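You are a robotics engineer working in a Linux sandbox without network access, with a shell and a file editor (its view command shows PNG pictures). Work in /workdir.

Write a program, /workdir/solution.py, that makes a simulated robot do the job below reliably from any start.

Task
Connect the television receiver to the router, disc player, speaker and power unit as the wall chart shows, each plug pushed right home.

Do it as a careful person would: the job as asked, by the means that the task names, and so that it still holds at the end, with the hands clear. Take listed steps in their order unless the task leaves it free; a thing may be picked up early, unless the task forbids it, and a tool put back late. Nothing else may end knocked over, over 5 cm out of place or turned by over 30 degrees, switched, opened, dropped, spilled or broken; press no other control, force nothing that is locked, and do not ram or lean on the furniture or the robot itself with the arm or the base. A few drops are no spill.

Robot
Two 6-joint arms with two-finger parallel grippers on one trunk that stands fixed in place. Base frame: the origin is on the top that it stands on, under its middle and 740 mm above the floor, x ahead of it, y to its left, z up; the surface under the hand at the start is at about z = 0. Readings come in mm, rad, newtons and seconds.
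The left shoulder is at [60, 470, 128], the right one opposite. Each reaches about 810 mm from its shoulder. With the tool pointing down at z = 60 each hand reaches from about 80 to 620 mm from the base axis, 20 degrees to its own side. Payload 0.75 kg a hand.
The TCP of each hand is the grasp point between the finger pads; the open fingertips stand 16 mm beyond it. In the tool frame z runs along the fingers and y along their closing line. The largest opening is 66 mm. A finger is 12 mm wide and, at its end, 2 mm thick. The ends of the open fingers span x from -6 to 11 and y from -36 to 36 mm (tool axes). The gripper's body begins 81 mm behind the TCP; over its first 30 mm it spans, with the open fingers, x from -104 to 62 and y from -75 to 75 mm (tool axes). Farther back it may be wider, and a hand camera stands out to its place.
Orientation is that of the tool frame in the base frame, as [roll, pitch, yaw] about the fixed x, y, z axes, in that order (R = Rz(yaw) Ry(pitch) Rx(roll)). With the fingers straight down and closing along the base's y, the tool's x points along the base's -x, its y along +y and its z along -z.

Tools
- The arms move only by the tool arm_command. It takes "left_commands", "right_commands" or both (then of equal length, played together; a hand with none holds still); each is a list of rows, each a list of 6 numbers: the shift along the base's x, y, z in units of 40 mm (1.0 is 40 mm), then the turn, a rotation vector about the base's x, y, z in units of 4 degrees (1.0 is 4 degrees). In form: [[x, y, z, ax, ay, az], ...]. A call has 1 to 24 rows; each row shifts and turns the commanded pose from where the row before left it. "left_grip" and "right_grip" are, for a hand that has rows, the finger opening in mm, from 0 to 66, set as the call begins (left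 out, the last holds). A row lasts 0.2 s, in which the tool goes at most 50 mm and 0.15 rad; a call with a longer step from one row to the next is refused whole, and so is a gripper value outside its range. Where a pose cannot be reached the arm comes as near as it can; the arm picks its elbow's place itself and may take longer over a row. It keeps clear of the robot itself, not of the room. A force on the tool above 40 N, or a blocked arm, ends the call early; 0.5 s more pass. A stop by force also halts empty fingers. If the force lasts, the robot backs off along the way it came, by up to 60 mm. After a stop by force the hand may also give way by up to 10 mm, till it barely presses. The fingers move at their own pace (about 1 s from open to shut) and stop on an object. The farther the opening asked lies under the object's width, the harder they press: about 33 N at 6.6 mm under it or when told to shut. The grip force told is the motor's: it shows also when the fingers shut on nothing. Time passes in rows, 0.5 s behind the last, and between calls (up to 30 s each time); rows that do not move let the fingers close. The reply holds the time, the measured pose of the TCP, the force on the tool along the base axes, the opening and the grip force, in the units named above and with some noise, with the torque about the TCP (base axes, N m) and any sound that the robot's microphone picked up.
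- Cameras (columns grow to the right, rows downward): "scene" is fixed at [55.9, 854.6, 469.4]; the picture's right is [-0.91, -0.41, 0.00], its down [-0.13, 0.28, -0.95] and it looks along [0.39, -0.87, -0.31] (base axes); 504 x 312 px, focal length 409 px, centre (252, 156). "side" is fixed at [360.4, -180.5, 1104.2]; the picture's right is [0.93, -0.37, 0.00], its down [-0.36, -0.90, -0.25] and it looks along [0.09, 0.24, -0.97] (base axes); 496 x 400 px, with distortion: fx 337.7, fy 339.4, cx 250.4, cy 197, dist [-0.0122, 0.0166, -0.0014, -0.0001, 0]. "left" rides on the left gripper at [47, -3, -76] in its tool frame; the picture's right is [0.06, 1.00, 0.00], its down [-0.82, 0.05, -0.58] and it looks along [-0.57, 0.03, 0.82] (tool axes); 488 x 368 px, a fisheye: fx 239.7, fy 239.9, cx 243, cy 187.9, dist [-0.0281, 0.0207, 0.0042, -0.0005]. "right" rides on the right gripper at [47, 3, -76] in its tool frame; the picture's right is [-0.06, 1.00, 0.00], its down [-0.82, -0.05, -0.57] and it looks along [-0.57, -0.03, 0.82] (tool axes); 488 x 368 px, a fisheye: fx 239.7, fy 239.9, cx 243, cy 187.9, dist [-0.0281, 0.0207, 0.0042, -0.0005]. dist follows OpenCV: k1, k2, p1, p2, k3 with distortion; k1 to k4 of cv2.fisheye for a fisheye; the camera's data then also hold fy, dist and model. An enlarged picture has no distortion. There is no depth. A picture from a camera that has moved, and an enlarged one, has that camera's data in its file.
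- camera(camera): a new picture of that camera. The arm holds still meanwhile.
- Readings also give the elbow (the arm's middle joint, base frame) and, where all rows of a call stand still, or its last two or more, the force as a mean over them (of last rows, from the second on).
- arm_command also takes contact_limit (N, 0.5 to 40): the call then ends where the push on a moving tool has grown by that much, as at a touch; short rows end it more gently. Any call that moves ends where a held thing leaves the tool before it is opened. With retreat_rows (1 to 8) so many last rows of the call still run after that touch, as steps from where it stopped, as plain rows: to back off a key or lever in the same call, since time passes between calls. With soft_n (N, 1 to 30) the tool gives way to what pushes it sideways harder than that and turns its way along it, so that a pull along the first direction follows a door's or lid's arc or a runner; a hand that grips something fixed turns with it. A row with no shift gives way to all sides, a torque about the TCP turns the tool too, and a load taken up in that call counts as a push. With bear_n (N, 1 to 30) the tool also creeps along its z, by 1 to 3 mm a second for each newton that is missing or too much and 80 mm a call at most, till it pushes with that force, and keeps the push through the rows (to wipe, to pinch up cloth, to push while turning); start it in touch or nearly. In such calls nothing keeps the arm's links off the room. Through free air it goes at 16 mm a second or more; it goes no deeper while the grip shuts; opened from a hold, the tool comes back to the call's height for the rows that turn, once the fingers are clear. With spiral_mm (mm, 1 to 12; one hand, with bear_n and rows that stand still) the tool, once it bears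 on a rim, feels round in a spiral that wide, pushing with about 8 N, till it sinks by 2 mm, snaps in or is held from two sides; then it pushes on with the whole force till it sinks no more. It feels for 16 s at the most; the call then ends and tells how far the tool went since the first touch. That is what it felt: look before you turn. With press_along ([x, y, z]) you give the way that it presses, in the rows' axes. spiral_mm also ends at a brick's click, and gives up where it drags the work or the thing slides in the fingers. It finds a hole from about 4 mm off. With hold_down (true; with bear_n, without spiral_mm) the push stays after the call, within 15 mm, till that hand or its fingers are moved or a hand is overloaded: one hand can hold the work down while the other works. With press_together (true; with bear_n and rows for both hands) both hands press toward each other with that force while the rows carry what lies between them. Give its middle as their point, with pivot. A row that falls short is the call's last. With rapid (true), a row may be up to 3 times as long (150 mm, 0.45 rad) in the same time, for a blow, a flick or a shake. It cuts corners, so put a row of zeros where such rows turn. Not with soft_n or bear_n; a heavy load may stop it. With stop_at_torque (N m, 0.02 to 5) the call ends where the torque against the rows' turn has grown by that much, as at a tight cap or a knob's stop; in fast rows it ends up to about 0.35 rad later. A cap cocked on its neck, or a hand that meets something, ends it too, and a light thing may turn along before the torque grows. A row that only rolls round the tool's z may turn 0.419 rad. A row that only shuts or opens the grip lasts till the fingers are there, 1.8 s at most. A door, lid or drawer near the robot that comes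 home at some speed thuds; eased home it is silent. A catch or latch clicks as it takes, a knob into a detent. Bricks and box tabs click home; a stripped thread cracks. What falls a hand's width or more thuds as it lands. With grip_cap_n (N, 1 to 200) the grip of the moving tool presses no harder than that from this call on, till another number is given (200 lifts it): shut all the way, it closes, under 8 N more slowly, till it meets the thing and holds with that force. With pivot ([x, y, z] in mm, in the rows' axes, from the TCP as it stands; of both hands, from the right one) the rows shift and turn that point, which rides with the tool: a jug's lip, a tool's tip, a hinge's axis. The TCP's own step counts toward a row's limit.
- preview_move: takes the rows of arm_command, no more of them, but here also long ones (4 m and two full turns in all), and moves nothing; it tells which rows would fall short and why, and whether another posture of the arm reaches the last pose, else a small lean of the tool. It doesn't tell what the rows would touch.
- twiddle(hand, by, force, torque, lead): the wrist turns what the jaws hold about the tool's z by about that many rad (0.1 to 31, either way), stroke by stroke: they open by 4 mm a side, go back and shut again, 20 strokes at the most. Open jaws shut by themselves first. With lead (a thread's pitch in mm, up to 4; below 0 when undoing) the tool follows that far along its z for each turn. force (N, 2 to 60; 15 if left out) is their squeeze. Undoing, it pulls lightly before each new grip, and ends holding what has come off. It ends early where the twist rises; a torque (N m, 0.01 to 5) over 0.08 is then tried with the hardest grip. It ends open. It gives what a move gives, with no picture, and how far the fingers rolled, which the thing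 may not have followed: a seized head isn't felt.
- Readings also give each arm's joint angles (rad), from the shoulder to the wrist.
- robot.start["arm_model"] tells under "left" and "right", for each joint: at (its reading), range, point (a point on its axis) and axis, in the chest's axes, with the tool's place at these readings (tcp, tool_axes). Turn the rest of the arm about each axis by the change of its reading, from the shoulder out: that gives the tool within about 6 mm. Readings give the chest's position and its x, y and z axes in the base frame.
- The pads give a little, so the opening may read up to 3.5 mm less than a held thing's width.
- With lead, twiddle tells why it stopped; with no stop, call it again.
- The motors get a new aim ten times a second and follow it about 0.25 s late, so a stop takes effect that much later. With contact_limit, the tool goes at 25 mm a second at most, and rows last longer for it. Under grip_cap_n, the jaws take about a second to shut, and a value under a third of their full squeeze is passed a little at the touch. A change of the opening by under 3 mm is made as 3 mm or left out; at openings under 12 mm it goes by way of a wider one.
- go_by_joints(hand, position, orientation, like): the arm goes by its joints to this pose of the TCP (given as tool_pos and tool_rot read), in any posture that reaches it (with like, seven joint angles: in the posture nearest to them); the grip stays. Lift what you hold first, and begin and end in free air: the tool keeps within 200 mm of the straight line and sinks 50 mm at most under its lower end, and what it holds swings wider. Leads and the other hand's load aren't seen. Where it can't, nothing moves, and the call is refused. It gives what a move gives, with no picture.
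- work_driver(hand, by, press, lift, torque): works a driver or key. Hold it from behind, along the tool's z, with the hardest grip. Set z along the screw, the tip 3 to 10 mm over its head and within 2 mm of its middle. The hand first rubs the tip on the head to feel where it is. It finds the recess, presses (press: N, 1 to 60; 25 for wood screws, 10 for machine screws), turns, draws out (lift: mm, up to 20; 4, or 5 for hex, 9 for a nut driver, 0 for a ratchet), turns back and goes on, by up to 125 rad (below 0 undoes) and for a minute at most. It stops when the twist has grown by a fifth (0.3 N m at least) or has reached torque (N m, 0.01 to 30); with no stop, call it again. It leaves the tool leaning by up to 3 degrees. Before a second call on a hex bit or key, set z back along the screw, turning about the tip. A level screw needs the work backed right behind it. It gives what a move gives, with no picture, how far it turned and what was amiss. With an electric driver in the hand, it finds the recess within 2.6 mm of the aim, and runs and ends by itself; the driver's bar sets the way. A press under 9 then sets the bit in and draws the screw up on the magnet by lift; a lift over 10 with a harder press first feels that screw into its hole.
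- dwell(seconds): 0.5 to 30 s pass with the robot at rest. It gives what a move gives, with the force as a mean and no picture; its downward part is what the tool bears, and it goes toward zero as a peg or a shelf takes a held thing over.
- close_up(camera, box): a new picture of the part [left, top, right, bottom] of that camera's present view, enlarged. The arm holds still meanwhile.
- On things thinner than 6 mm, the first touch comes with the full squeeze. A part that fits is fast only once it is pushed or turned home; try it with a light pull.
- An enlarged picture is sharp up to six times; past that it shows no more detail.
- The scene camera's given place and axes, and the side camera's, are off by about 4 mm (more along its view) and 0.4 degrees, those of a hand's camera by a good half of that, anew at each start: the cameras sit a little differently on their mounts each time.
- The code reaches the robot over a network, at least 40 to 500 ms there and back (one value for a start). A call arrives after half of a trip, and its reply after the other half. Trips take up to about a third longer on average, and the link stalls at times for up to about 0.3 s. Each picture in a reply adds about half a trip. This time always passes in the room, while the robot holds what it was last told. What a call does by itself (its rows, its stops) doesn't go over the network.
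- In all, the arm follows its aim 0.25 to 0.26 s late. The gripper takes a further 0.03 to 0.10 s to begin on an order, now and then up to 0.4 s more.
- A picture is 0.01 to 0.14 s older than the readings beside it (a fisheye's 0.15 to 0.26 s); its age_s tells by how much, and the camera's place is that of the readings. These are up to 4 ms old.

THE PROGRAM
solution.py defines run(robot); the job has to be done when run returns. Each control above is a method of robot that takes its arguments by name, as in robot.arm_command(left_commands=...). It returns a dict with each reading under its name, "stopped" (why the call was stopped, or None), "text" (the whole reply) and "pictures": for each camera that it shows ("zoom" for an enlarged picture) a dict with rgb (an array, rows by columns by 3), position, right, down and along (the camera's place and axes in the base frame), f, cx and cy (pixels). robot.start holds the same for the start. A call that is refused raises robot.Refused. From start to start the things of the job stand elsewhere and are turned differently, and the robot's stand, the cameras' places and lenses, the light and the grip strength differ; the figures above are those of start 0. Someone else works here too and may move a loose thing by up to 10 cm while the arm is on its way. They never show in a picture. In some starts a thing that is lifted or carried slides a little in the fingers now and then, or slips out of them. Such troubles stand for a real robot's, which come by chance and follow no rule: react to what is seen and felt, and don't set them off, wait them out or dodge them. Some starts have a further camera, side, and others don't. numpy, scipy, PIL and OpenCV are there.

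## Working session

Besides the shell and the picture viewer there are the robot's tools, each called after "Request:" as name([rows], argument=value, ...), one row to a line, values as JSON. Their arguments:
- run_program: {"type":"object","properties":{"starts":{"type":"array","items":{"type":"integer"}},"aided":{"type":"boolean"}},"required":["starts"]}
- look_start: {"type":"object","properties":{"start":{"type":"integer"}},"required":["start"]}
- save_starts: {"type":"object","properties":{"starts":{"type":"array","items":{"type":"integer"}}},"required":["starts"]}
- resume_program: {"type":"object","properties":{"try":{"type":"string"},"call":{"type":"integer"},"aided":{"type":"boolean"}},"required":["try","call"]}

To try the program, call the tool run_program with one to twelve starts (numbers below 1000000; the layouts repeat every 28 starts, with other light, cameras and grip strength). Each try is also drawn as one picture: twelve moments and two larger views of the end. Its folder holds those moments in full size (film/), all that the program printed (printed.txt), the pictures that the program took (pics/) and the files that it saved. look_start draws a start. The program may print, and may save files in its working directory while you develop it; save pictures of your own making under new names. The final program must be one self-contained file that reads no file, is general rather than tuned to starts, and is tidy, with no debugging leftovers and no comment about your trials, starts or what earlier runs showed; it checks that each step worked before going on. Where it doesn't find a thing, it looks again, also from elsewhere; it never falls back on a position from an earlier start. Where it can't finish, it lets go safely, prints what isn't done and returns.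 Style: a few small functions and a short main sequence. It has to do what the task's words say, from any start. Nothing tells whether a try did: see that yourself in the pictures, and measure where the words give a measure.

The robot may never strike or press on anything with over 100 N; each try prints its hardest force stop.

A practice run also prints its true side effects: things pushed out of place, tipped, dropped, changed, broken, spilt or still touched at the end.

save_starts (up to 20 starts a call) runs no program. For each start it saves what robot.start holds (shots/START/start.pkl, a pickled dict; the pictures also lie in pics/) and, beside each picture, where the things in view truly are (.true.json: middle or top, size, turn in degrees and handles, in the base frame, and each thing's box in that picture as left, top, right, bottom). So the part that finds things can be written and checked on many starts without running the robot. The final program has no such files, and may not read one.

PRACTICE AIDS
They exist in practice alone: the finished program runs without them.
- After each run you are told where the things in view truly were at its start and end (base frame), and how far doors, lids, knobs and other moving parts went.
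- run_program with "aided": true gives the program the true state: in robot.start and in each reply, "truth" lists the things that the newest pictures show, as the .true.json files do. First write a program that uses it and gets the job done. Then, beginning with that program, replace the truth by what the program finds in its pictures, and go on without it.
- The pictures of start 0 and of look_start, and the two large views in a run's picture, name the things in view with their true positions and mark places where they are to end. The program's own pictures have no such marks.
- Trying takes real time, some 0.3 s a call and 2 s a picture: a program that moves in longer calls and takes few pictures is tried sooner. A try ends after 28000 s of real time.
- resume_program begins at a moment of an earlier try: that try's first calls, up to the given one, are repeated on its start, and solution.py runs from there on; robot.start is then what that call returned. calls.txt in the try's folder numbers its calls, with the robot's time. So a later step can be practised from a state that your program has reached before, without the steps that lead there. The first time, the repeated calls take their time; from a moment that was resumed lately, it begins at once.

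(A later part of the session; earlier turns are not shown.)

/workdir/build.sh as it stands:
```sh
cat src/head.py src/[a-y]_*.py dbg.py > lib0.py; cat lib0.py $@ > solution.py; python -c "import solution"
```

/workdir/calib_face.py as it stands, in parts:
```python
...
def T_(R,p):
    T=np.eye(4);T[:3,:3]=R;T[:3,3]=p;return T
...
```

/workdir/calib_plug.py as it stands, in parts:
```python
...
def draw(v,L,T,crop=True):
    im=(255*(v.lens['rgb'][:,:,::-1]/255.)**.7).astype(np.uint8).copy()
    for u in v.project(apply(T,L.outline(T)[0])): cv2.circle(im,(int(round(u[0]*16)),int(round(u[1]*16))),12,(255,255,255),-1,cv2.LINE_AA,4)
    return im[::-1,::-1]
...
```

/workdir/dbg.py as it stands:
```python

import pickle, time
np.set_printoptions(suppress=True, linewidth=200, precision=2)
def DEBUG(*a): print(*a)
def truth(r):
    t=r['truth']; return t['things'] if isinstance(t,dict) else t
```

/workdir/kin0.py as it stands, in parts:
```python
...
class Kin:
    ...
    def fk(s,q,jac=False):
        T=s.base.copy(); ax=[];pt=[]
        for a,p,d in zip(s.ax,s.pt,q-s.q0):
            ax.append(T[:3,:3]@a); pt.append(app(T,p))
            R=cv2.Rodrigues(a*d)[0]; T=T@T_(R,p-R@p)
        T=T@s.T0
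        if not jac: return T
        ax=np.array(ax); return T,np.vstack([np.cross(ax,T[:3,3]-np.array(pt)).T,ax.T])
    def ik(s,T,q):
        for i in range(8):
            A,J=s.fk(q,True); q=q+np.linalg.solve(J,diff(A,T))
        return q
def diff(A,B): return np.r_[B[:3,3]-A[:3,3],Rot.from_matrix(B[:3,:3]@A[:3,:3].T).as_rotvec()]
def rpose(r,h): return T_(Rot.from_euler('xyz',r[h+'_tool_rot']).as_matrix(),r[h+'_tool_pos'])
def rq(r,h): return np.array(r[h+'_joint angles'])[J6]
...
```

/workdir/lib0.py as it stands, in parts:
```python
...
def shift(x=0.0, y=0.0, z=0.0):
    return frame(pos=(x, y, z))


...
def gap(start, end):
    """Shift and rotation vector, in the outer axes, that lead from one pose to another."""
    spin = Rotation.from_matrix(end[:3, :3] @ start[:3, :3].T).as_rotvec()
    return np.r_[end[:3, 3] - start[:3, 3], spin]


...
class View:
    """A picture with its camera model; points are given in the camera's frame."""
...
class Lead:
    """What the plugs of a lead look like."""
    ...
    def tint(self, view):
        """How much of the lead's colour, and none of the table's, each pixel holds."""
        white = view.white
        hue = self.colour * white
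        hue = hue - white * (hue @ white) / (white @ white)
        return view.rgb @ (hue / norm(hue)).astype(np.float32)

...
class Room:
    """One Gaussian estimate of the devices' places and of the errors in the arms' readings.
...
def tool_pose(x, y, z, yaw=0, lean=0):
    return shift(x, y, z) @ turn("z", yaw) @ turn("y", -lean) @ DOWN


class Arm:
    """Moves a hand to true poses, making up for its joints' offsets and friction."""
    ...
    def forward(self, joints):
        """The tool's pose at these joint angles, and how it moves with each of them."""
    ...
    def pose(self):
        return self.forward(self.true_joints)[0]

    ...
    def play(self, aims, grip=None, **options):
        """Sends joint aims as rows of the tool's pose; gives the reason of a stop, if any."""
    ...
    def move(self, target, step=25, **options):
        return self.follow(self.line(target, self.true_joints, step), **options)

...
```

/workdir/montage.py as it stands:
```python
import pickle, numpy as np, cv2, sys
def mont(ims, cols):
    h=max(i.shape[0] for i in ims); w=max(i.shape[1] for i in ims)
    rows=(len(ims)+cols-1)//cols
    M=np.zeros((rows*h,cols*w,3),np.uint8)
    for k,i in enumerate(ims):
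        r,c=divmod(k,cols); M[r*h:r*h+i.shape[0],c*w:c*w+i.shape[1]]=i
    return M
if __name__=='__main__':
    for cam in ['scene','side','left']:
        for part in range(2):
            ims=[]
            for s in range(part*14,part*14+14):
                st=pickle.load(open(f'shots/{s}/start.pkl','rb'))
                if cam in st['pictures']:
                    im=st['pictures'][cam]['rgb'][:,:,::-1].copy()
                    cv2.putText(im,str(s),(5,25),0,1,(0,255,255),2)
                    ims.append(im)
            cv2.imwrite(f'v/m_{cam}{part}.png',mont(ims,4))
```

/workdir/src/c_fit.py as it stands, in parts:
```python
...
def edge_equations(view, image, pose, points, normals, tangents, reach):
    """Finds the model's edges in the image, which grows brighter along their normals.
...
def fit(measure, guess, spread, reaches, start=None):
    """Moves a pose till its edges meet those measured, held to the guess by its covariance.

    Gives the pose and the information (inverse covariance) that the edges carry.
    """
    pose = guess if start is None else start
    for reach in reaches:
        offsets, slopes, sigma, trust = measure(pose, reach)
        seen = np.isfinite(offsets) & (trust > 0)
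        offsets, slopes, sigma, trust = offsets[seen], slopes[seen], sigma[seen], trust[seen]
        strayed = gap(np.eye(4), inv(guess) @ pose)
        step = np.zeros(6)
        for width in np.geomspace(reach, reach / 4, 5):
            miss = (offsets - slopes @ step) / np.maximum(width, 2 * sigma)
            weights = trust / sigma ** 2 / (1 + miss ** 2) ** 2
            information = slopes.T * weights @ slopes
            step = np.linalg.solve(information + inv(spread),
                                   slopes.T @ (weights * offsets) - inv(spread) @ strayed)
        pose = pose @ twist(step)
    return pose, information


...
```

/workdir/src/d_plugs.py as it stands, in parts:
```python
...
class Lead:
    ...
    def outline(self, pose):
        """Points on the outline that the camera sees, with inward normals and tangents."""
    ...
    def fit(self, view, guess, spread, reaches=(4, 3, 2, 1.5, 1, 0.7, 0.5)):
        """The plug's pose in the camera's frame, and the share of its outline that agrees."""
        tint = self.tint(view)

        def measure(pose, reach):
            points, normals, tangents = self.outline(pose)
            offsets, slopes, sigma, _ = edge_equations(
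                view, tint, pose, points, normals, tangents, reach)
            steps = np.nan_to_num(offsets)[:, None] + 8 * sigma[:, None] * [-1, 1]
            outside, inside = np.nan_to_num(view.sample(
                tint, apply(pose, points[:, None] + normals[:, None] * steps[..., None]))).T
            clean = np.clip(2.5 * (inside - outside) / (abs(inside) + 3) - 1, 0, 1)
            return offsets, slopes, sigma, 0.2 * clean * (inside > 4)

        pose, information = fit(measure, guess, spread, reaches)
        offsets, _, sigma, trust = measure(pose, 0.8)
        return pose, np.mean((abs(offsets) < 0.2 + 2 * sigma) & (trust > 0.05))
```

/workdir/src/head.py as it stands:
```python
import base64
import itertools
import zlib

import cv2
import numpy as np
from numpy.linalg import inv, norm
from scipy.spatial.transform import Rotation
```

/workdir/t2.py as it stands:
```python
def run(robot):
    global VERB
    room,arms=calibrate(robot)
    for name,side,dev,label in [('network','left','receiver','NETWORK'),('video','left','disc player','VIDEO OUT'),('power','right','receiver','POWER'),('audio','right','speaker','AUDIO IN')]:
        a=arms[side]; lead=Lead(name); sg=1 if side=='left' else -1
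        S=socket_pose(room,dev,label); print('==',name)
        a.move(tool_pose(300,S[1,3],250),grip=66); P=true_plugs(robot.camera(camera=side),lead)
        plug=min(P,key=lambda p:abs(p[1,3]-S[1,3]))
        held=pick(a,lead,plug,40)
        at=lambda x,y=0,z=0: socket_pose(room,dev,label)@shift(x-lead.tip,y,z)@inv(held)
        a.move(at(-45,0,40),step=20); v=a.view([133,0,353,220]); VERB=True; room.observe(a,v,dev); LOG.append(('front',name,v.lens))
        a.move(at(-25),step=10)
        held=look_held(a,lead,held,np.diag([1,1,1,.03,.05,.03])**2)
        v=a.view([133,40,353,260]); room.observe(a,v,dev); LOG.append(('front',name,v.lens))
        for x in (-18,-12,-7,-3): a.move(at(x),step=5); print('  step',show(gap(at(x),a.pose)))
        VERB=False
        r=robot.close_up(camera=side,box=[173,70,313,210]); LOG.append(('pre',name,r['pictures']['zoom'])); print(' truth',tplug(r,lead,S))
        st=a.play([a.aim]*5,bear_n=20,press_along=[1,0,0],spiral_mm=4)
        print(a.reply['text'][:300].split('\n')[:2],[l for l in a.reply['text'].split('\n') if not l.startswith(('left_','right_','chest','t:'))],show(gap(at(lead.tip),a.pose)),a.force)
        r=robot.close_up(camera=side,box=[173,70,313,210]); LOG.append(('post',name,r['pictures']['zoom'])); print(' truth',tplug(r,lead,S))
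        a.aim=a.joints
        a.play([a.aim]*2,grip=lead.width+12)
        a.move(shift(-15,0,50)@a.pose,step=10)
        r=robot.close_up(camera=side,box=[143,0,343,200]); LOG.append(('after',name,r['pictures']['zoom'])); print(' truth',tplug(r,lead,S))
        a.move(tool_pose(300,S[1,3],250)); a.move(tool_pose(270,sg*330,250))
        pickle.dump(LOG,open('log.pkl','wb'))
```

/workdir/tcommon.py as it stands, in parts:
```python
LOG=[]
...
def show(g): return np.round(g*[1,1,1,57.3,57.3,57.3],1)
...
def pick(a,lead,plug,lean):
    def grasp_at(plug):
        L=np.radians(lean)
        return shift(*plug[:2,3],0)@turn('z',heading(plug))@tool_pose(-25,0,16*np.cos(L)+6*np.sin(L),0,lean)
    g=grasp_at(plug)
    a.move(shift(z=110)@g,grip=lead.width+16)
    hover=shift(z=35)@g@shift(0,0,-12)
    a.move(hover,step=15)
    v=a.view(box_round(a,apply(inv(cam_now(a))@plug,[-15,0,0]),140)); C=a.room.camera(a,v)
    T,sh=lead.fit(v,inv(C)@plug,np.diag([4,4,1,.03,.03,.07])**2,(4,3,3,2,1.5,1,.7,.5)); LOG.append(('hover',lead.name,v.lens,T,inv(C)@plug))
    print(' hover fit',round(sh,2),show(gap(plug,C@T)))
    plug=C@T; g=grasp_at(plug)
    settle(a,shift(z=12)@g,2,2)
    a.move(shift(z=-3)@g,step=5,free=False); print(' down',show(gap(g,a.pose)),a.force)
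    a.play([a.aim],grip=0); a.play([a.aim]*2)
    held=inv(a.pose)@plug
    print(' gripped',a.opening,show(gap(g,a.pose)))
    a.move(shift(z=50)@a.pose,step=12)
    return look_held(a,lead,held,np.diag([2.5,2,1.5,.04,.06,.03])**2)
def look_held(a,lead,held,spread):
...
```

Request:
run_program(starts=[1], aided=true)

```text
start 1: the program crashed; ended at 99 s after 45 calls; force stops 0; side effects: receiver is still touched; picture: runs/012_start1/film.png
truly, at the start (base frame, mm): network lead middle [256.0, 151.0, 3.0]; network plug middle [374.0, 199.0, 7.0], turned -92.0 degrees; network plug middle [370.0, 95.0, 7.0], turned -92.0 degrees; video lead middle [230.0, 287.0, 3.0]; video plug middle [336.0, 355.0, 6.0], turned -82.0 degrees; video plug middle [351.0, 252.0, 6.0], turned -82.0 degrees; audio lead middle [315.0, -164.0, 3.0]; audio plug middle [441.0, -186.0, 6.0], turned -124.0 degrees; audio plug middle [383.0, -272.0, 6.0], turned -124.0 degrees; power lead middle [316.0, -16.0, 3.0]; power plug middle [432.0, 33.0, 7.0], turned -92.0 degrees; power plug middle [429.0, -72.0, 7.0], turned -92.0 degrees; speaker middle [574.0, -192.0, 85.0], turned -90.0 degrees; disc player middle [574.0, 238.0, 43.0], turned -90.0 degrees; router middle [574.0, 362.0, 80.0], turned -90.0 degrees; receiver middle [574.0, 5.0, 45.0], turned -90.0 degrees
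truly, at the end (base frame, mm): network lead middle [314.0, 118.0, 3.0]; network plug middle [376.0, 201.0, 7.0], turned -81.0 degrees; network plug middle [461.0, 120.0, 7.0], turned -73.0 degrees; video lead middle [230.0, 287.0, 3.0]; video plug middle [336.0, 355.0, 6.0], turned -82.0 degrees; video plug middle [351.0, 252.0, 6.0], turned -82.0 degrees; audio lead middle [315.0, -164.0, 3.0]; audio plug middle [441.0, -186.0, 6.0], turned -124.0 degrees; audio plug middle [383.0, -272.0, 6.0], turned -124.0 degrees; power lead middle [316.0, -16.0, 3.0]; power plug middle [432.0, 33.0, 7.0], turned -92.0 degrees; power plug middle [429.0, -72.0, 7.0], turned -92.0 degrees; disc player middle [574.0, 238.0, 43.0], turned -90.0 degrees; receiver middle [575.0, 5.0, 45.0], turned -90.0 degrees; router middle [574.0, 362.0, 80.0], turned -90.0 degrees; speaker middle [574.0, -192.0, 85.0], turned -90.0 degrees
== network
 hover fit 0.73 [-3.9 -1.  -1.6 -0.  -0.5 -0.4]
 down [-0.7  1.   0.1  0.4 -0.2  0.1] [-6.5  6.8 11.3]
 gripped 13.0 [-1.7 -3.4 -0.2 -0.2 -0.5 -0.6]
 held fit 0.4 [-15.8  -4.2   4.2  -1.3   9.1  -2.4] in tool [-3.6 -0.6 12.2]
obs left receiver score 1.00 support 562 surprise 2.5 [-1.2  -0.7  -0.73 -0.12  0.08 -0.16]
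 held fit 0.39 [-0.1  0.  -0.5  0.2  0.4  0.1] in tool [-3.2 -0.5 12.4]
obs left receiver score 1.00 support 256 surprise 1.4 [-0.47 -0.28 -0.02 -0.12  0.03 -0.12]
  step [ 0.2 -0.6 -1.1 -0.2  0.1  0. ]
  step [-2.1 -0.6 -0.7 -0.   0.1  0.1]
  step [-6.8 -1.1 -1.1 -0.3  0.6  0.3]
  step [-8.5 -1.5 -5.9  0.7  0.6  0.2]
 truth ([476.0, 116.0, 37.0], 3.0, 109)
['t: 97.0', 'left_tool_pos: [463.7, 120.2, 46.8]'] ["left joints allow a turn about the tool's z of: [4.712, -1.396]", 'the left tool went since the first touch: [2.6, 1.3, 3.8]'] [-21.6  -0.   -2.3   1.4   2.8  -1.5] [-18.9  10.2  -7.9]
 truth ([478.0, 117.0, 40.0], 1.0, 110)
Traceback (most recent call last):
  File "solution.py", line 673, in run
    a.move(shift(-15,0,50)@a.pose,step=10)
    ~~~~~~^^^^^^^^^^^^^^^^^^^^^^^^^^^^^^^^
  File "solution.py", line 570, in move
    return self.follow(self.line(target, self.true_joints, step), **options)
           ~~~~~~~~~~~^^^^^^^^^^^^^^^^^^^^^^^^^^^^^^^^^^^^^^^^^^^^^^^^^^^^^^
  File "solution.py", line 562, in follow
    stopped = self.play(aims + aims[-1:], grip, **options)
  File "solution.py", line 545, in play
    self._read(self.robot.arm_command(**{self.side + "_commands": rows[first:first + 24]},
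               ~~~~~~~~~~~~~~~~~~~~~~^^^^^^^^^^^^^^^^^^^^^^^^^^^^^^^^^^^^^^^^^^^^^^^^^^^^^
Refused: row 1 steps farther than a row can; nothing moved
```

```bash
cd /workdir; ls runs/012_start1/pics | tail -14; python -c "
import cv2,glob,numpy as np
from montage import mont
f=sorted(glob.glob('runs/012_start1/pics/*.png'))[-7:]
cv2.imwrite('v/a.png',mont([np.ascontiguousarray((255*(cv2.imread(i)/255)**.7).astype(np.uint8)[::-1,::-1]) for i in f],4))
"; tail -22 runs/012_start1/calls.txt
```

```text
033_zoom.json
033_zoom.png
040_zoom.json
040_zoom.png
043_zoom.json
043_zoom.png
045_zoom.json
045_zoom.png
046_zoom.json
046_zoom.png
052_zoom.json
052_zoom.png
055_zoom.json
055_zoom.png
23 57.7 s arm_command
24 59.8 s arm_command
25 60.0 s close_up
26 62.1 s arm_command
27 63.9 s arm_command
28 65.1 s arm_command
29 66.3 s arm_command
30 68.2 s arm_command
31 68.5 s close_up
32 70.6 s arm_command
33 70.9 s close_up
34 73.1 s arm_command
35 73.4 s close_up
36 73.8 s close_up
37 75.3 s arm_command
38 76.7 s arm_command
39 78.1 s arm_command
40 79.7 s arm_command
41 79.9 s close_up
42 97.0 s arm_command
43 97.3 s close_up
44 98.8 s arm_command
```

View /workdir/v/a.png

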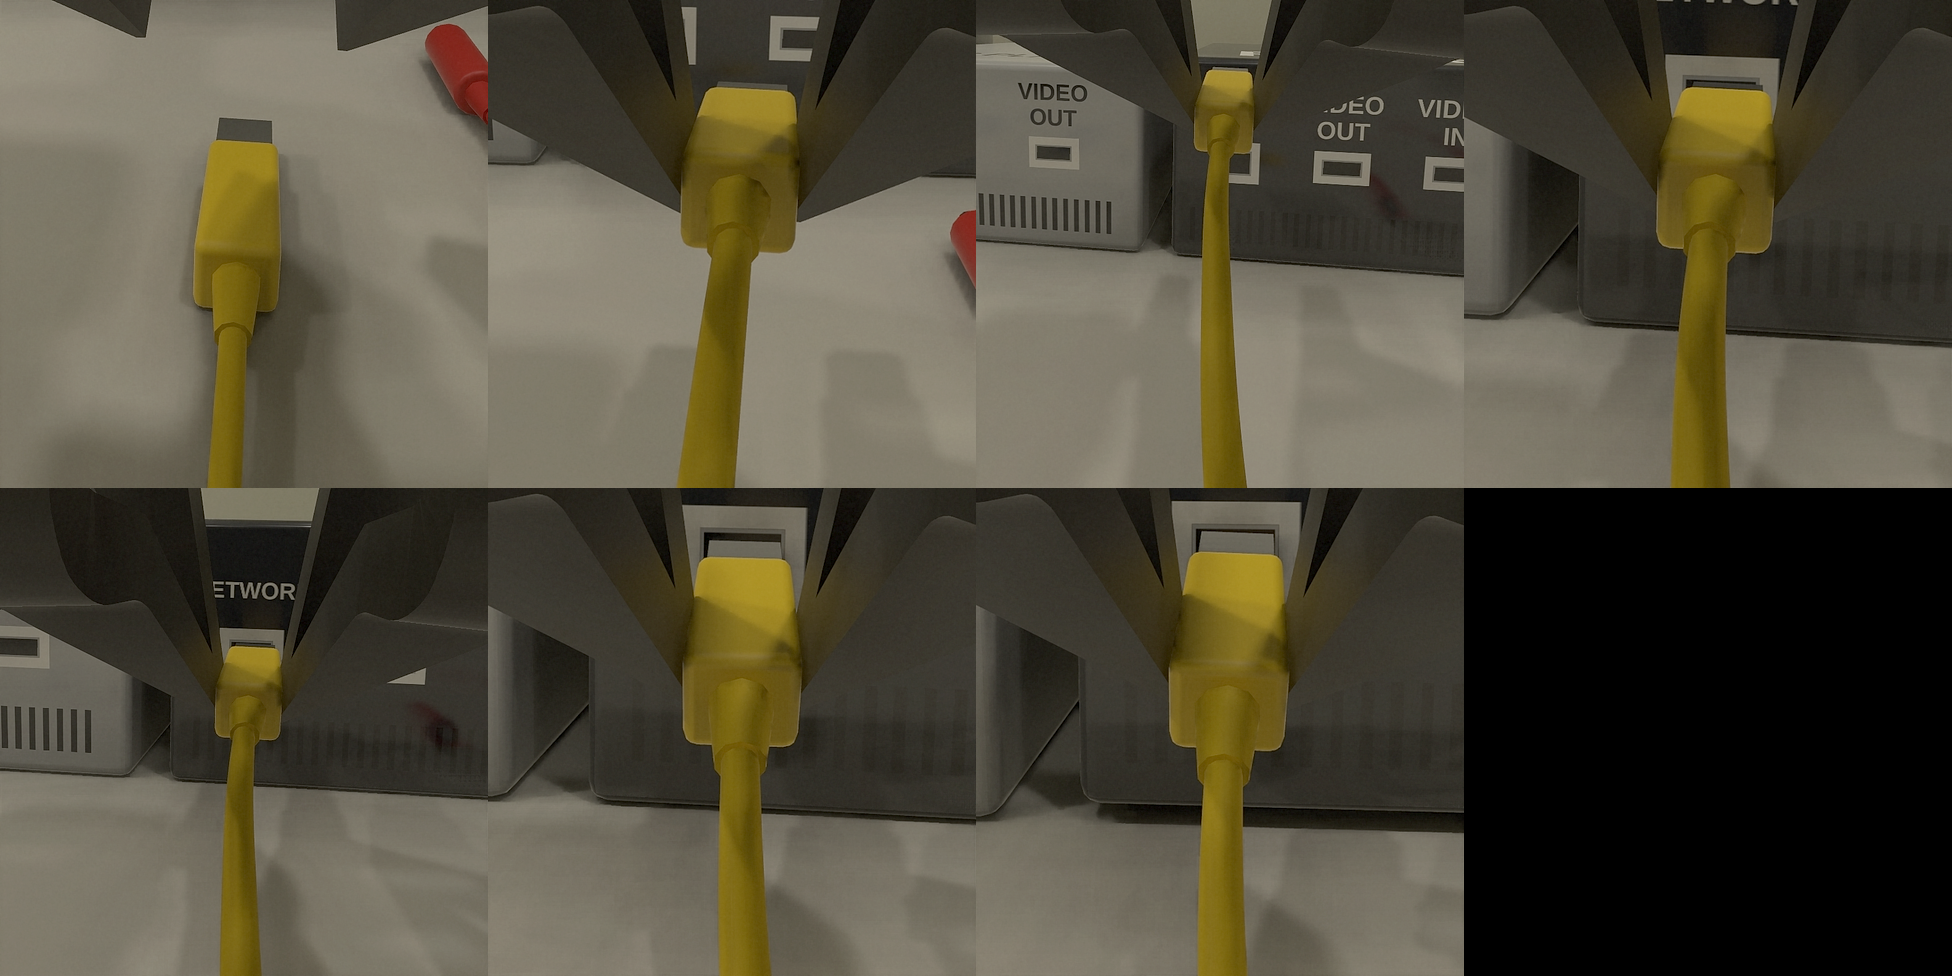

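```bash
cd /workdir; cat runs/012_start1/pics/040_zoom.json; python -c "
import cv2,glob,numpy as np,pickle
from lib0 import *
from montage import mont
H=pickle.load(open('held1.pkl','rb'))
ims=[]
for n,t in [('network','net'),('video','vid'),('audio','aud'),('power','pow')]:
    v=View(H[t+'5'][1]['pictures']['zoom']); L=Lead(n); T=L.tint(v)
    c=lambda a:np.ascontiguousarray(a[::-1,::-1][20:340,110:390])
    g=lambda a:c(np.repeat(np.clip(a*255,0,255).astype(np.uint8)[...,None],3,2))
    S=T/(v.grey+8)
    print(v.lens['f'],np.percentile(T,99),np.percentile(S,97))
    ims+=[c((255*(v.lens['rgb'][:,:,::-1]/255.)**.6).astype(np.uint8)),g(T/np.percentile(T,99)),g(S/np.percentile(S,97))]
cv2.imwrite('v/a.png',mont(ims,6))
"
```

```text
{"position": [273.2, 96.6, 95.4], "right": [0.0057, 0.9996, -0.0276], "down": [0.2858, 0.0248, 0.9579], "along": [0.9583, -0.0133, -0.2855], "f": 736.2, "cx": 243.8, "cy": 414.1, "age_s": 0.206}723.2 46.960045 0.811367
723.2 42.385094 0.7753453
723.2 20.488619 0.6254775
723.2 44.251984 1.2373137
```

View /workdir/v/a.png

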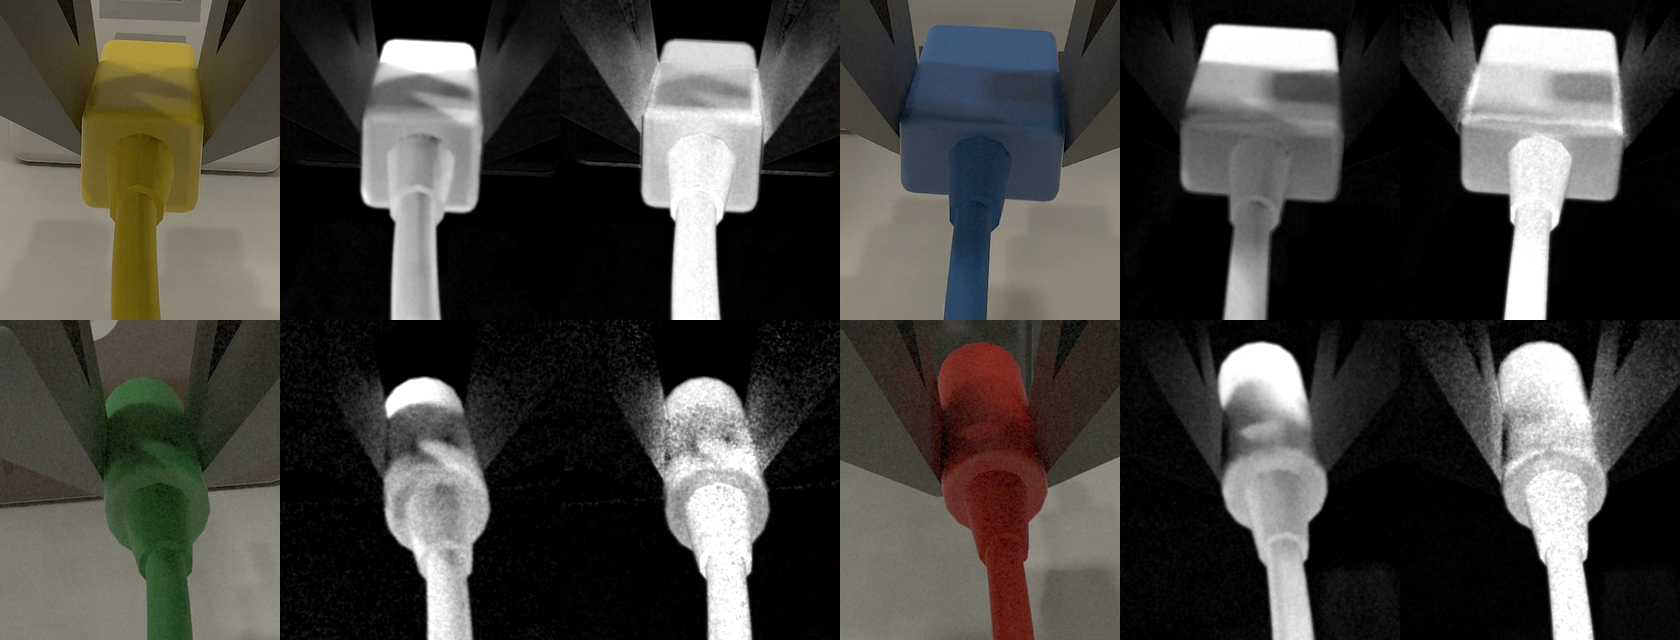

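```bash
cd /workdir; python - <<'E'
s=open('src/c_fit.py').read()
s=s.replace("weights = trust / sigma ** 2 / (1 + miss ** 2) ** 2","weights = trust / (sigma ** 2 + blur ** 2) / (1 + miss ** 2) ** 2")
s=s.replace("        step = np.zeros(6)\n","        step, blur = np.zeros(6), reach - reaches[-1]\n")
open('src/c_fit.py','w').write(s)
s=open('src/d_plugs.py').read()
s=s.replace("""        tint = self.tint(view)

        def measure(pose, reach):
            points, normals, tangents = self.outline(pose)
            offsets, slopes, sigma, _ = edge_equations(
                view, tint, pose, points, normals, tangents, reach)
""","""        tint = self.tint(view)
        level = max(np.percentile(tint, 99), 8)
        unshaded = np.clip(tint, 0.15 * level, 0.45 * level)

        def measure(pose, reach):
            points, normals, tangents = self.outline(pose)
            offsets, slopes, sigma, _ = edge_equations(
                view, unshaded if reach > 1 else tint, pose, points, normals, tangents, reach)
""")
open('src/d_plugs.py','w').write(s)
s=open('tcommon.py').read()
s=s.replace("a.move(shift(z=-3)@g,step=5,free=False)","a.move(shift(z=-1.5)@g,step=5,free=False)")
s=s.replace("""    a.play([a.aim],grip=0); a.play([a.aim]*2)
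    held=inv(a.pose)@plug
""","""    held=inv(a.pose)@plug; held[1,3]=0
    a.play([a.aim],grip=0); a.play([a.aim]*2)
""")
s=s.replace("np.diag([2.5,2,1.5,.04,.06,.03])**2","np.diag([1.5,1.5,1,.02,.02,.02])**2")
open('tcommon.py','w').write(s)
s=open('t2.py').read()
s=s.replace("def run(robot):","def run(robot):\n    try: run2(robot)\n    finally: pickle.dump(LOG,open('log.pkl','wb'))\ndef run2(robot):")
s=s.replace("np.diag([1,1,1,.03,.05,.03])","np.diag([.5,.5,.5,.01,.02,.01])")
open('t2.py','w').write(s)
E
sh build.sh tcommon.py t2.py
```

```text
(no output)
```

Request:
run_program(starts=[1], aided=true)

```text
start 1: the program ran to its end; ended at 236 s after 133 calls; force stops 0; side effects: none; picture: runs/013_start1/film.png
truly, at the start (base frame, mm): network lead middle [256.0, 151.0, 3.0]; network plug middle [374.0, 199.0, 7.0], turned -92.0 degrees; network plug middle [370.0, 95.0, 7.0], turned -92.0 degrees; video lead middle [230.0, 287.0, 3.0]; video plug middle [336.0, 355.0, 6.0], turned -82.0 degrees; video plug middle [351.0, 252.0, 6.0], turned -82.0 degrees; audio lead middle [315.0, -164.0, 3.0]; audio plug middle [441.0, -186.0, 6.0], turned -124.0 degrees; audio plug middle [383.0, -272.0, 6.0], turned -124.0 degrees; power lead middle [316.0, -16.0, 3.0]; power plug middle [432.0, 33.0, 7.0], turned -92.0 degrees; power plug middle [429.0, -72.0, 7.0], turned -92.0 degrees; speaker middle [574.0, -192.0, 85.0], turned -90.0 degrees; disc player middle [574.0, 238.0, 43.0], turned -90.0 degrees; router middle [574.0, 362.0, 80.0], turned -90.0 degrees; receiver middle [574.0, 5.0, 45.0], turned -90.0 degrees
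truly, at the end (base frame, mm): network lead middle [331.0, 119.0, 14.0]; network plug middle [377.0, 202.0, 7.0], turned -78.0 degrees; network plug middle [486.0, 117.0, 45.0], turned -90.0 degrees; video lead middle [324.0, 223.0, 14.0]; video plug middle [341.0, 355.0, 6.0], turned -48.0 degrees; video plug middle [484.0, 197.0, 45.0], turned -90.0 degrees; audio lead middle [321.0, -177.0, 3.0]; audio plug middle [455.0, -201.0, 6.0], turned -122.0 degrees; audio plug middle [383.0, -275.0, 6.0], turned -112.0 degrees; power lead middle [349.0, -57.0, 12.0]; power plug middle [433.0, 33.0, 7.0], turned -80.0 degrees; power plug middle [483.0, -107.0, 44.0], turned -91.0 degrees; copper-ended battery middle [295.0, 475.0, 13.0], turned -90.0 degrees; copper-ended battery middle [340.0, 475.0, 13.0], turned -90.0 degrees; battery rest middle [355.0, 475.0, 9.0], turned -90.0 degrees; battery lid middle [405.0, 475.0, 18.0], turned -90.0 degrees
sank and bears again, or is held from two sides; the commanded pose is now the measured one'] [ 1.7 -1.7  0.2  0.1  2.5 -0.1] [ 0.9 -0.4  0.4]
 truth ([484.0, 197.0, 45.0], 1.0, 90)
 truth ([484.0, 197.0, 45.0], 0.0, 90)
== power
 hover fit 0.72 [-4.1  0.5 -1.4 -0.6 -0.9  0.3]
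 down [ 1.1 -0.7  0.8 -0.1 -0.2 -0. ] [-2.8 -1.4  7.3]
 gripped 11.5 [ 0.6  1.1  0.9 -0.1 -0.5  0.3]
 held fit 0.49 [ 0.1 -0.   0.2  0.1  0.4 -0.2] in tool [-10.9  -0.   24.3]
obs right receiver score 1.00 support 493 surprise 2.1 [ 0.11  0.43 -0.61 -0.1  -0.12 -0.13]
 held fit 0.51 [ 0.2 -0.5  0.2 -0.   0.2 -0.1] in tool [-11.1  -0.5  24.3]
obs right receiver score 1.00 support 264 surprise 1.1 [ 0.24 -0.29  0.18  0.09 -0.04 -0.1 ]
  step [-1.7 -0.7 -1.6 -0.3  0.5  0.4]
  step [ 1.1  0.1  1.2 -0.2 -0.4  0.3]
  step [-0.3 -0.3 -0.9  0.2  0.3 -0.3]
  step [ 0.7  0.7  0.5 -0.1 -0.1  0. ]
 truth ([473.0, -106.0, 45.0], 0.0, 90)
['t: 183.2', 'left_tool_pos: [265.4, 325.9, 255.6]'] ["right joints allow a turn about the tool's z of: [1.745, -4.363]", 'the right tool went since the first touch: [10.2, -1.1, -0.8]', 'heard: snap', 'stopped in row 5 (right hand): it sank and bears again, or is held from two sides; the commanded pose is now the measured one'] [-0.4 -0.1 -0.4 -0.4  3.  -0.4] [ 4.3  1.3 -3.9]
 truth ([483.0, -107.0, 44.0], -1.0, 93)
 truth ([483.0, -107.0, 44.0], -1.0, 93)
== audio
 hover fit 0.71 [-4.9 -0.6 -0.1 -0.4 -0.5 -0.3]
 down [-0.5 -0.5  1.   0.1  0.   0.1] [0.9 0.3 4.9]
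 gripped 10.4 [-1.4  0.3  0.7 -0.2 -0.2  0.2]
 held fit 0.44 [-0.   0.4 -0.  -0.1  0.6 -0.2] in tool [-12.    0.4  24.8]
obs right speaker score 1.00 support 205 surprise 0.4 [-0.06  0.46  0.01  0.01 -0.08 -0.14]
 held fit 0.46 [-0.2 -0.9 -0.3 -0.   0.2 -0.1] in tool [-11.7  -0.5  24.8]
obs right speaker score 1.00 support 236 surprise 0.9 [-0.22 -0.1  -0.5  -0.02  0.08  0.03]
  step [-1.3 -2.6 -0.9 -0.4  0.5 -0. ]
  step [ 0.5  2.6  1.  -0.4 -0.4  0.5]
  step [ 0.4 -1.1 -1.4  0.8  0.2 -0.5]
  step [-1.4 -0.7 -0.3 -0.5  0.4  0.1]
 truth ([470.0, -193.0, 43.0], 0.0, 90)
['t: 225.9', 'left_tool_pos: [265.5, 326.0, 255.4]'] ["right joints allow a turn about the tool's z of: [1.571, -4.363]", 'the right tool went since the first touch: [6.3, 1.8, -6.1]', 'stopped in row 5 (right hand): it sank and bears again, or is held from two sides; the commanded pose is now the measured one'] [-9.3  1.6 -6.2 -1.3  1.8 -0.3] [1.  1.2 0.6]
 truth ([478.0, -191.0, 39.0], 1.0, 104)
 truth ([455.0, -201.0, 6.0], -32.0, 90)
```

```bash
cd /workdir; head -32 runs/013_start1/printed.txt | cut -c1-400; cat > showlog.py <<'E'
import sys,glob
from calib_plug import *
L=pickle.load(open(glob.glob(f'runs/{sys.argv[1]}_*/log.pkl')[0],'rb'))
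ims=[]
for l in L:
    if l[0] in sys.argv[2:]:
        v=View(l[2])
        im=draw(v,Lead(l[1]),l[3]) if len(l)>3 else (255*(l[2]['rgb'][::-1,::-1,::-1]/255.)**.7).astype(np.uint8)
        ims.append(np.ascontiguousarray(im[:360,70:420]))
cv2.imwrite('v/a.png',mont(ims,4))
E
python showlog.py 013 pre post after
```

```text
== network
 hover fit 0.72 [-3.4 -1.1 -1.6 -0.1 -0.5 -0.4]
 down [ 0.4  0.5  0.2  0.  -0.2  0.3] [-4.7  4.6  8.7]
 gripped 13.0 [-0.9 -2.5 -0.2 -0.3 -0.3 -0.1]
 held fit 0.54 [ 0.3 -1.1  0.9  0.5  0.5 -0.7] in tool [-12.2  -1.1  24.2]
obs left receiver score 1.00 support 511 surprise 1.2 [-0.57 -0.54 -0.47 -0.01  0.14 -0.1 ]
 held fit 0.58 [ 0.5 -0.2 -0.5 -0.1  0.1 -0. ] in tool [-12.3  -1.3  24.9]
obs left receiver score 1.00 support 278 surprise 2.2 [-0.53 -0.01 -0.1  -0.14 -0.08 -0.03]
  step [-1.1 -1.3 -1.2  0.1  0.2 -0.2]
  step [ 1.1  0.4  0.3 -0.2  0.  -0.2]
  step [-1.   1.  -0.8  0.4  0.1  0.3]
  step [ 0.7 -0.6  0.2 -0.1 -0.1 -0.2]
 truth ([469.0, 117.0, 45.0], 0.0, 90)
['t: 84.4', 'left_tool_pos: [474.0, 119.4, 56.6]'] ["left joints allow a turn about the tool's z of: [4.363, -1.745]", 'the left tool went since the first touch: [13.7, 1.1, 1.8]', 'heard: snap', 'stopped in row 5 (left hand): it sank and bears again, or is held from two sides; the commanded pose is now the measured one'] [ 2.3  0.1  0.3  0.3  2.9 -0.7] [-1.   0.2  0.9]
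 truth ([486.0, 118.0, 45.0], 1.0, 89)
 truth ([486.0, 118.0, 45.0], 0.0, 89)
== video
 hover fit 0.75 [-3.1 -0.4 -1.9 -0.   0.7  0. ]
 down [-1.3 -1.2  0.5 -0.3 -0.1 -0.1] [-4.7  1.5 12.6]
 gripped 18.7 [-1.8 -3.6  0.5 -0.1 -0.2 -0.9]
 held fit 0.67 [ 0.9 -1.4 -0.1 -0.2  0.5 -1. ] in tool [-12.8  -1.4  27.3]
obs left disc player score 1.00 support 916 surprise 2.7 [-0.35 -0.82 -0.61 -0.02  0.02  0.04]
 held fit 0.66 [-0.7  0.1  0.2  0.  -0.2  0.1] in tool [-12.4  -1.2  26.6]
obs left disc player score 1.00 support 701 surprise 1.1 [-0.49 -0.06 -0.19 -0.01  0.03  0.04]
  step [-1.5 -0.1 -1.2 -0.2  0.   0.1]
  step [ 1.2 -0.1  0.4 -0.  -0.1 -0.1]
  step [ 0.1  0.  -0.8  0.1  0.  -0.2]
  step [ 0.  -0.  -0.6  0.1  0.1 -0.2]
 truth ([471.0, 198.0, 44.0], 0.0, 91)
['t: 131.0', 'left_tool_pos: [471.4, 198.8, 56.9]'] ["left joints allow a turn about the tool's z of: [4.363, -1.571]", 'the left tool went since the first touch: [9.7, -0.6, 0.7]', 'heard: snap', 'stopped in row 5 (left hand): it sank and bears again, or is held from two sides; the commanded pose is now the measured one'] [ 1.7 -1.7  0.2  0.1  2.5 -0.1] [ 0.9 -0.4  0.4]
 truth ([484.0, 197.0, 45.0], 1.0, 90)
 truth ([484.0, 197.0, 45.0], 0.0, 90)
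```

View /workdir/v/a.png

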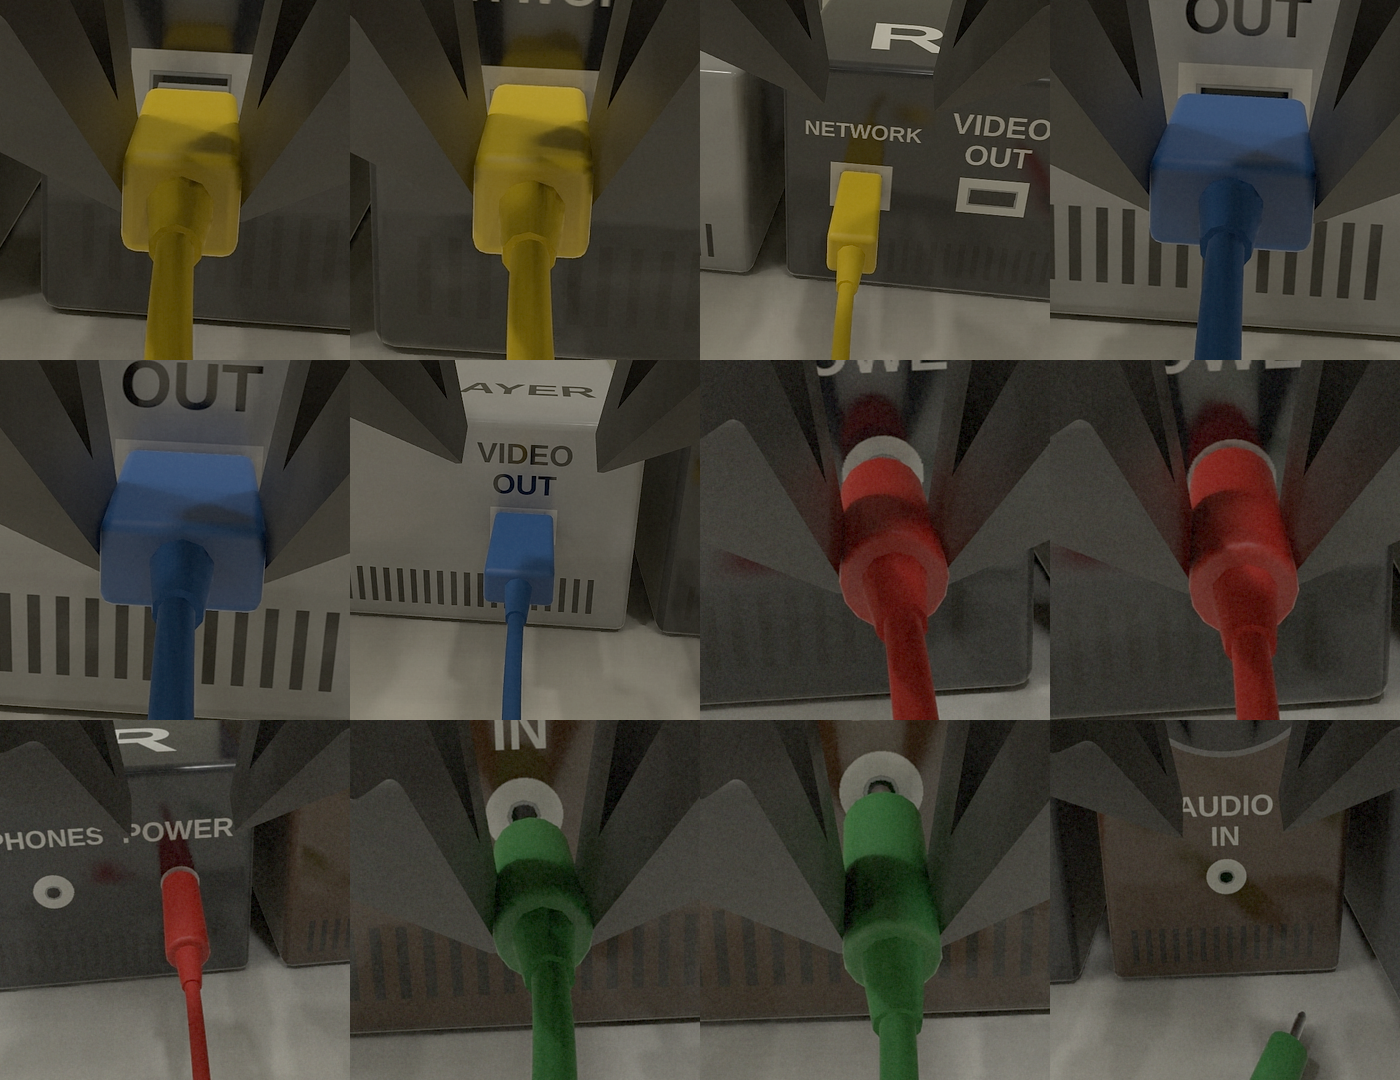

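```bash
cd /workdir; cat > lag.py <<'E'
from kin0 import *
st,x0,y0,log=pickle.load(open('ident3.pkl','rb'))
for h in ('left','right'):
    K=Kin(st,h); pT=rpose(st,h); R=[]
    for hh,tag,T,r,z in log:
        if hh!=h: continue
        q=K.ik(rpose(r,h),rq(r,h)); qa=K.ik(T,q); _,J=K.fk(q,True)
        tau=-J.T@np.r_[np.array(r[h+'_ft_force'])/1000,r[h+'_wrist_torque']]
        d=diff(pT,T); Tb=T_(Rot.from_rotvec(-.1*d[3:]).as_matrix()@T[:3,:3],T[:3,3]-.1*d[:3]); v=qa-K.ik(Tb,q); pT=T
        if tag in('wide','push') and h=='left': print(tag,np.round((qa-q)*1000).astype(int),tau.round(2),np.round(v*1000).astype(int))
        R.append((tag,qa-q,tau))
    for tags in (['push'],['j0','j1','j2','j3','j4','j5']):
        S=[r for r in R if r[0] in tags]; lag=np.array([r[1] for r in S]); tau=np.array([r[2] for r in S])
        print(h,tags[0],[ (np.polyfit(lag[:,j],tau[:,j],1)[0].round(1),np.corrcoef(lag[:,j],tau[:,j])[0,1].round(2)) for j in range(6)])
E
python lag.py | sed 's/np.float64//g'
```

```text
wide [  0  15  -9 -10   1   3] [-0.71  0.88  0.93 -0.26  0.15 -0.03] [ -8  37  12 -13 -70 -24]
wide [-2 -8 -3  4  6 -3] [-0.74 -0.3   2.16  0.35  1.64 -0.  ] [ 28 -12  14 -49  40  98]
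wide [ -3  11 -31  11  10 -14] [ 0.67  0.47 -1.4  -0.48 -0.98 -0.02] [ 10  35 -24 -16  11  27]
wide [  2  -2  -4 -35   7  35] [ 0.02 -0.66  1.43  0.14  0.29  0.03] [ -65  -31   26  131  -96 -234]
wide [ -1  11 -16  -9   7  12] [ 0.66 -0.35 -2.16  0.05 -1.1   0.05] [ -6  21 -45  27  60   7]
wide [  4   7 -16  -6  11   7] [ 0.7   0.11 -1.09 -0.21 -0.82 -0.09] [ 33  41 -58 -30  11  16]
wide [ 3 -4 -3 -3  9 12] [-0.38 -0.45  1.59  0.42  1.05 -0.05] [ 11 -40  54 -34  21  48]
wide [ -5  13 -18   4   2   4] [ 0.63 -0.37 -2.01 -0.37 -1.08  0.05] [-22  19 -19  33  -1 -23]
wide [ -5  14 -39  17  19 -19] [ 0.86 -0.51 -2.51 -0.31 -1.67  0.03] [  2  55 -98  24  45 -20]
wide [ -1 -15  -6   8   8   3] [-1.1  -0.92  1.4   0.18  1.62  0.  ] [ 27 -16  45 -24  24  55]
wide [ -2 -10 -11   8  12  -5] [-0.61 -0.35  1.62  0.23  0.86  0.04] [ -44   -4   -6   74  -47 -134]
wide [ -8  12 -31   7  20  -2] [ 0.6  -0.88 -2.55 -0.14 -1.42  0.01] [ -4  32 -66  29  61  21]
wide [ -7  10 -30  10  11  -4] [ 0.59 -0.23 -2.14 -0.7  -1.49  0.01] [ 27  31 -22 -42  22  35]
wide [  5  -8  -6 -29   3  30] [-0.09 -0.35  1.66  0.07  0.98  0.03] [ -86  -21   19  165   -1 -280]
push [ -3  10 -32   5  21  -4] [ 0.2  -0.32 -1.62 -0.39 -0.97 -0.03] [0 0 0 0 0 0]
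push [ -4  12 -36   9  19  -7] [ 1.05 -0.3  -2.41 -0.22 -1.7   0.02] [-2  2 -4  1  0 -3]
push [ -3  13 -40  10  23  -8] [ 0.6  -0.47 -2.28 -0.25 -1.49  0.05] [-2  2 -4  1  0 -3]
push [ -5   7 -31   9  21  -8] [ 0.57 -0.59 -2.58 -0.36 -1.61  0.03] [-1  1 -2  1  0 -1]
push [ -4  11 -38   7  24  -6] [ 0.42 -0.19 -2.14 -0.23 -1.44  0.07] [-1  1 -2  1  0 -1]
push [-13   6 -30   2  18  -4] [ 0.23  0.7  -1.76 -0.2  -1.51  0.03] [-1  1 -2  1  0 -1]
push [-23   8 -34  -1  17  -4] [-0.32 -0.99 -3.18 -0.67 -1.88  0.03] [-1  1 -2  1  0 -1]
push [-32  10 -39  -3  20  -5] [-1.71 -0.12 -2.69 -0.83 -1.85  0.05] [-1  1 -2  1  0 -1]
push [-43  10 -40  -5  23 -11] [-1.87 -0.71 -3.66 -1.08 -2.24  0.06] [-1  1 -2  1  0 -1]
push [-52  11 -43  -7  22 -10] [-3.13 -0.58 -3.77 -1.36 -2.28  0.03] [-1  1 -2  1  0 -1]
push [-33 -12 -29  -7  20  -3] [-3.39  0.06  1.78 -0.52  1.68 -0.05] [ 1 -2  4 -1 -1  3]
push [ -8 -23 -21   1  19  -2] [-2.06 -0.8   2.4  -0.09  2.32 -0.04] [ 2 -2  4 -1 -1  3]
push [  3 -15 -30   6  22  -8] [-0.74 -0.59  2.32  0.2   1.9  -0.05] [ 2 -2  4 -1  0  3]
push [  0 -16 -27   8  20  -9] [-0.99 -0.2   2.64  0.3   2.02  0.  ] [ 2 -2  4 -1  0  3]
push [ -1 -16 -26   7  18  -8] [-1.13 -0.82  2.12  0.05  1.86 -0.07] [ 2 -3  5 -2  0  4]
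left push [((55.7), (0.7)), ((4.7), (0.15)), ((328.0), (0.83)), ((56.5), (0.77)), ((-204.4), (-0.22)), ((-4.4), (-0.25))]
left j0 [((-10.7), (-0.03)), ((59.1), (0.64)), ((122.1), (0.48)), ((28.6), (0.52)), ((64.7), (0.31)), ((3.2), (0.27))]
right push [((68.2), (0.83)), ((-1.7), (-0.07)), ((265.5), (0.95)), ((41.4), (0.74)), ((-298.8), (-0.73)), ((-3.6), (-0.6))]
right j0 [((-19.0), (-0.05)), ((59.1), (0.63)), ((95.8), (0.37)), ((19.1), (0.43)), ((-15.7), (-0.09)), ((2.0), (0.23))]
```

```bash
cd /workdir; cat > t3.py <<'E'
def run(robot):
    room=Room(); arms={s:Arm(robot,s,room) for s in('left','right')}; rng=np.random.default_rng(0); log=[]
    for s,sg in(('left',1),('right',-1)): arms[s].move(tool_pose(270,sg*330,250))
    for s,p in (('left',(440,290)),('right',(330,-380)),('right',(400,-20))):
        a=arms[s]
        a.move(tool_pose(*p,120,0,35),grip=0); a.move(tool_pose(*p,50,0,35))
        for z in range(45,-20,-3):
            a.move(tool_pose(*p,z,0,35),free=False); 
            if a.pose[2,3]>z+6: break
        q0=a.joints.copy(); base=a.aim-a.joints; print(s,z,a.pose[:3,3],a.force)
        _,J=a.forward(q0); K=np.array([66,265,227,78,80,20.])
        for k in range(26):
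            fz=[5,12,20,28][k%4] if k<8 else rng.uniform(12,28); F=np.r_[rng.uniform(-.4,.4,2)*fz*(k>=8),-fz]
            aim=q0+a.sag+J[:3].T@F/1000/K
            st=a.play([a.aim+(aim-a.aim)*t for t in(.25,.5,.75,1,1,1,1)])
            log.append((s,p,F,a.aim,a.joints,a.force,a.reply[s+'_wrist_torque'],a.forward(a.joints)[1],st))
            if k<10: print(F,a.force,show(gap(a.forward(q0)[0],a.pose)),st)
            if st: break
        a.move(tool_pose(*p,120,0,35),free=False); a.move(tool_pose(270,330 if s=='left' else -330,250))
    pickle.dump(log,open('log.pkl','wb'))
E
sh build.sh tcommon.py t3.py
```

```text
(no output)
```

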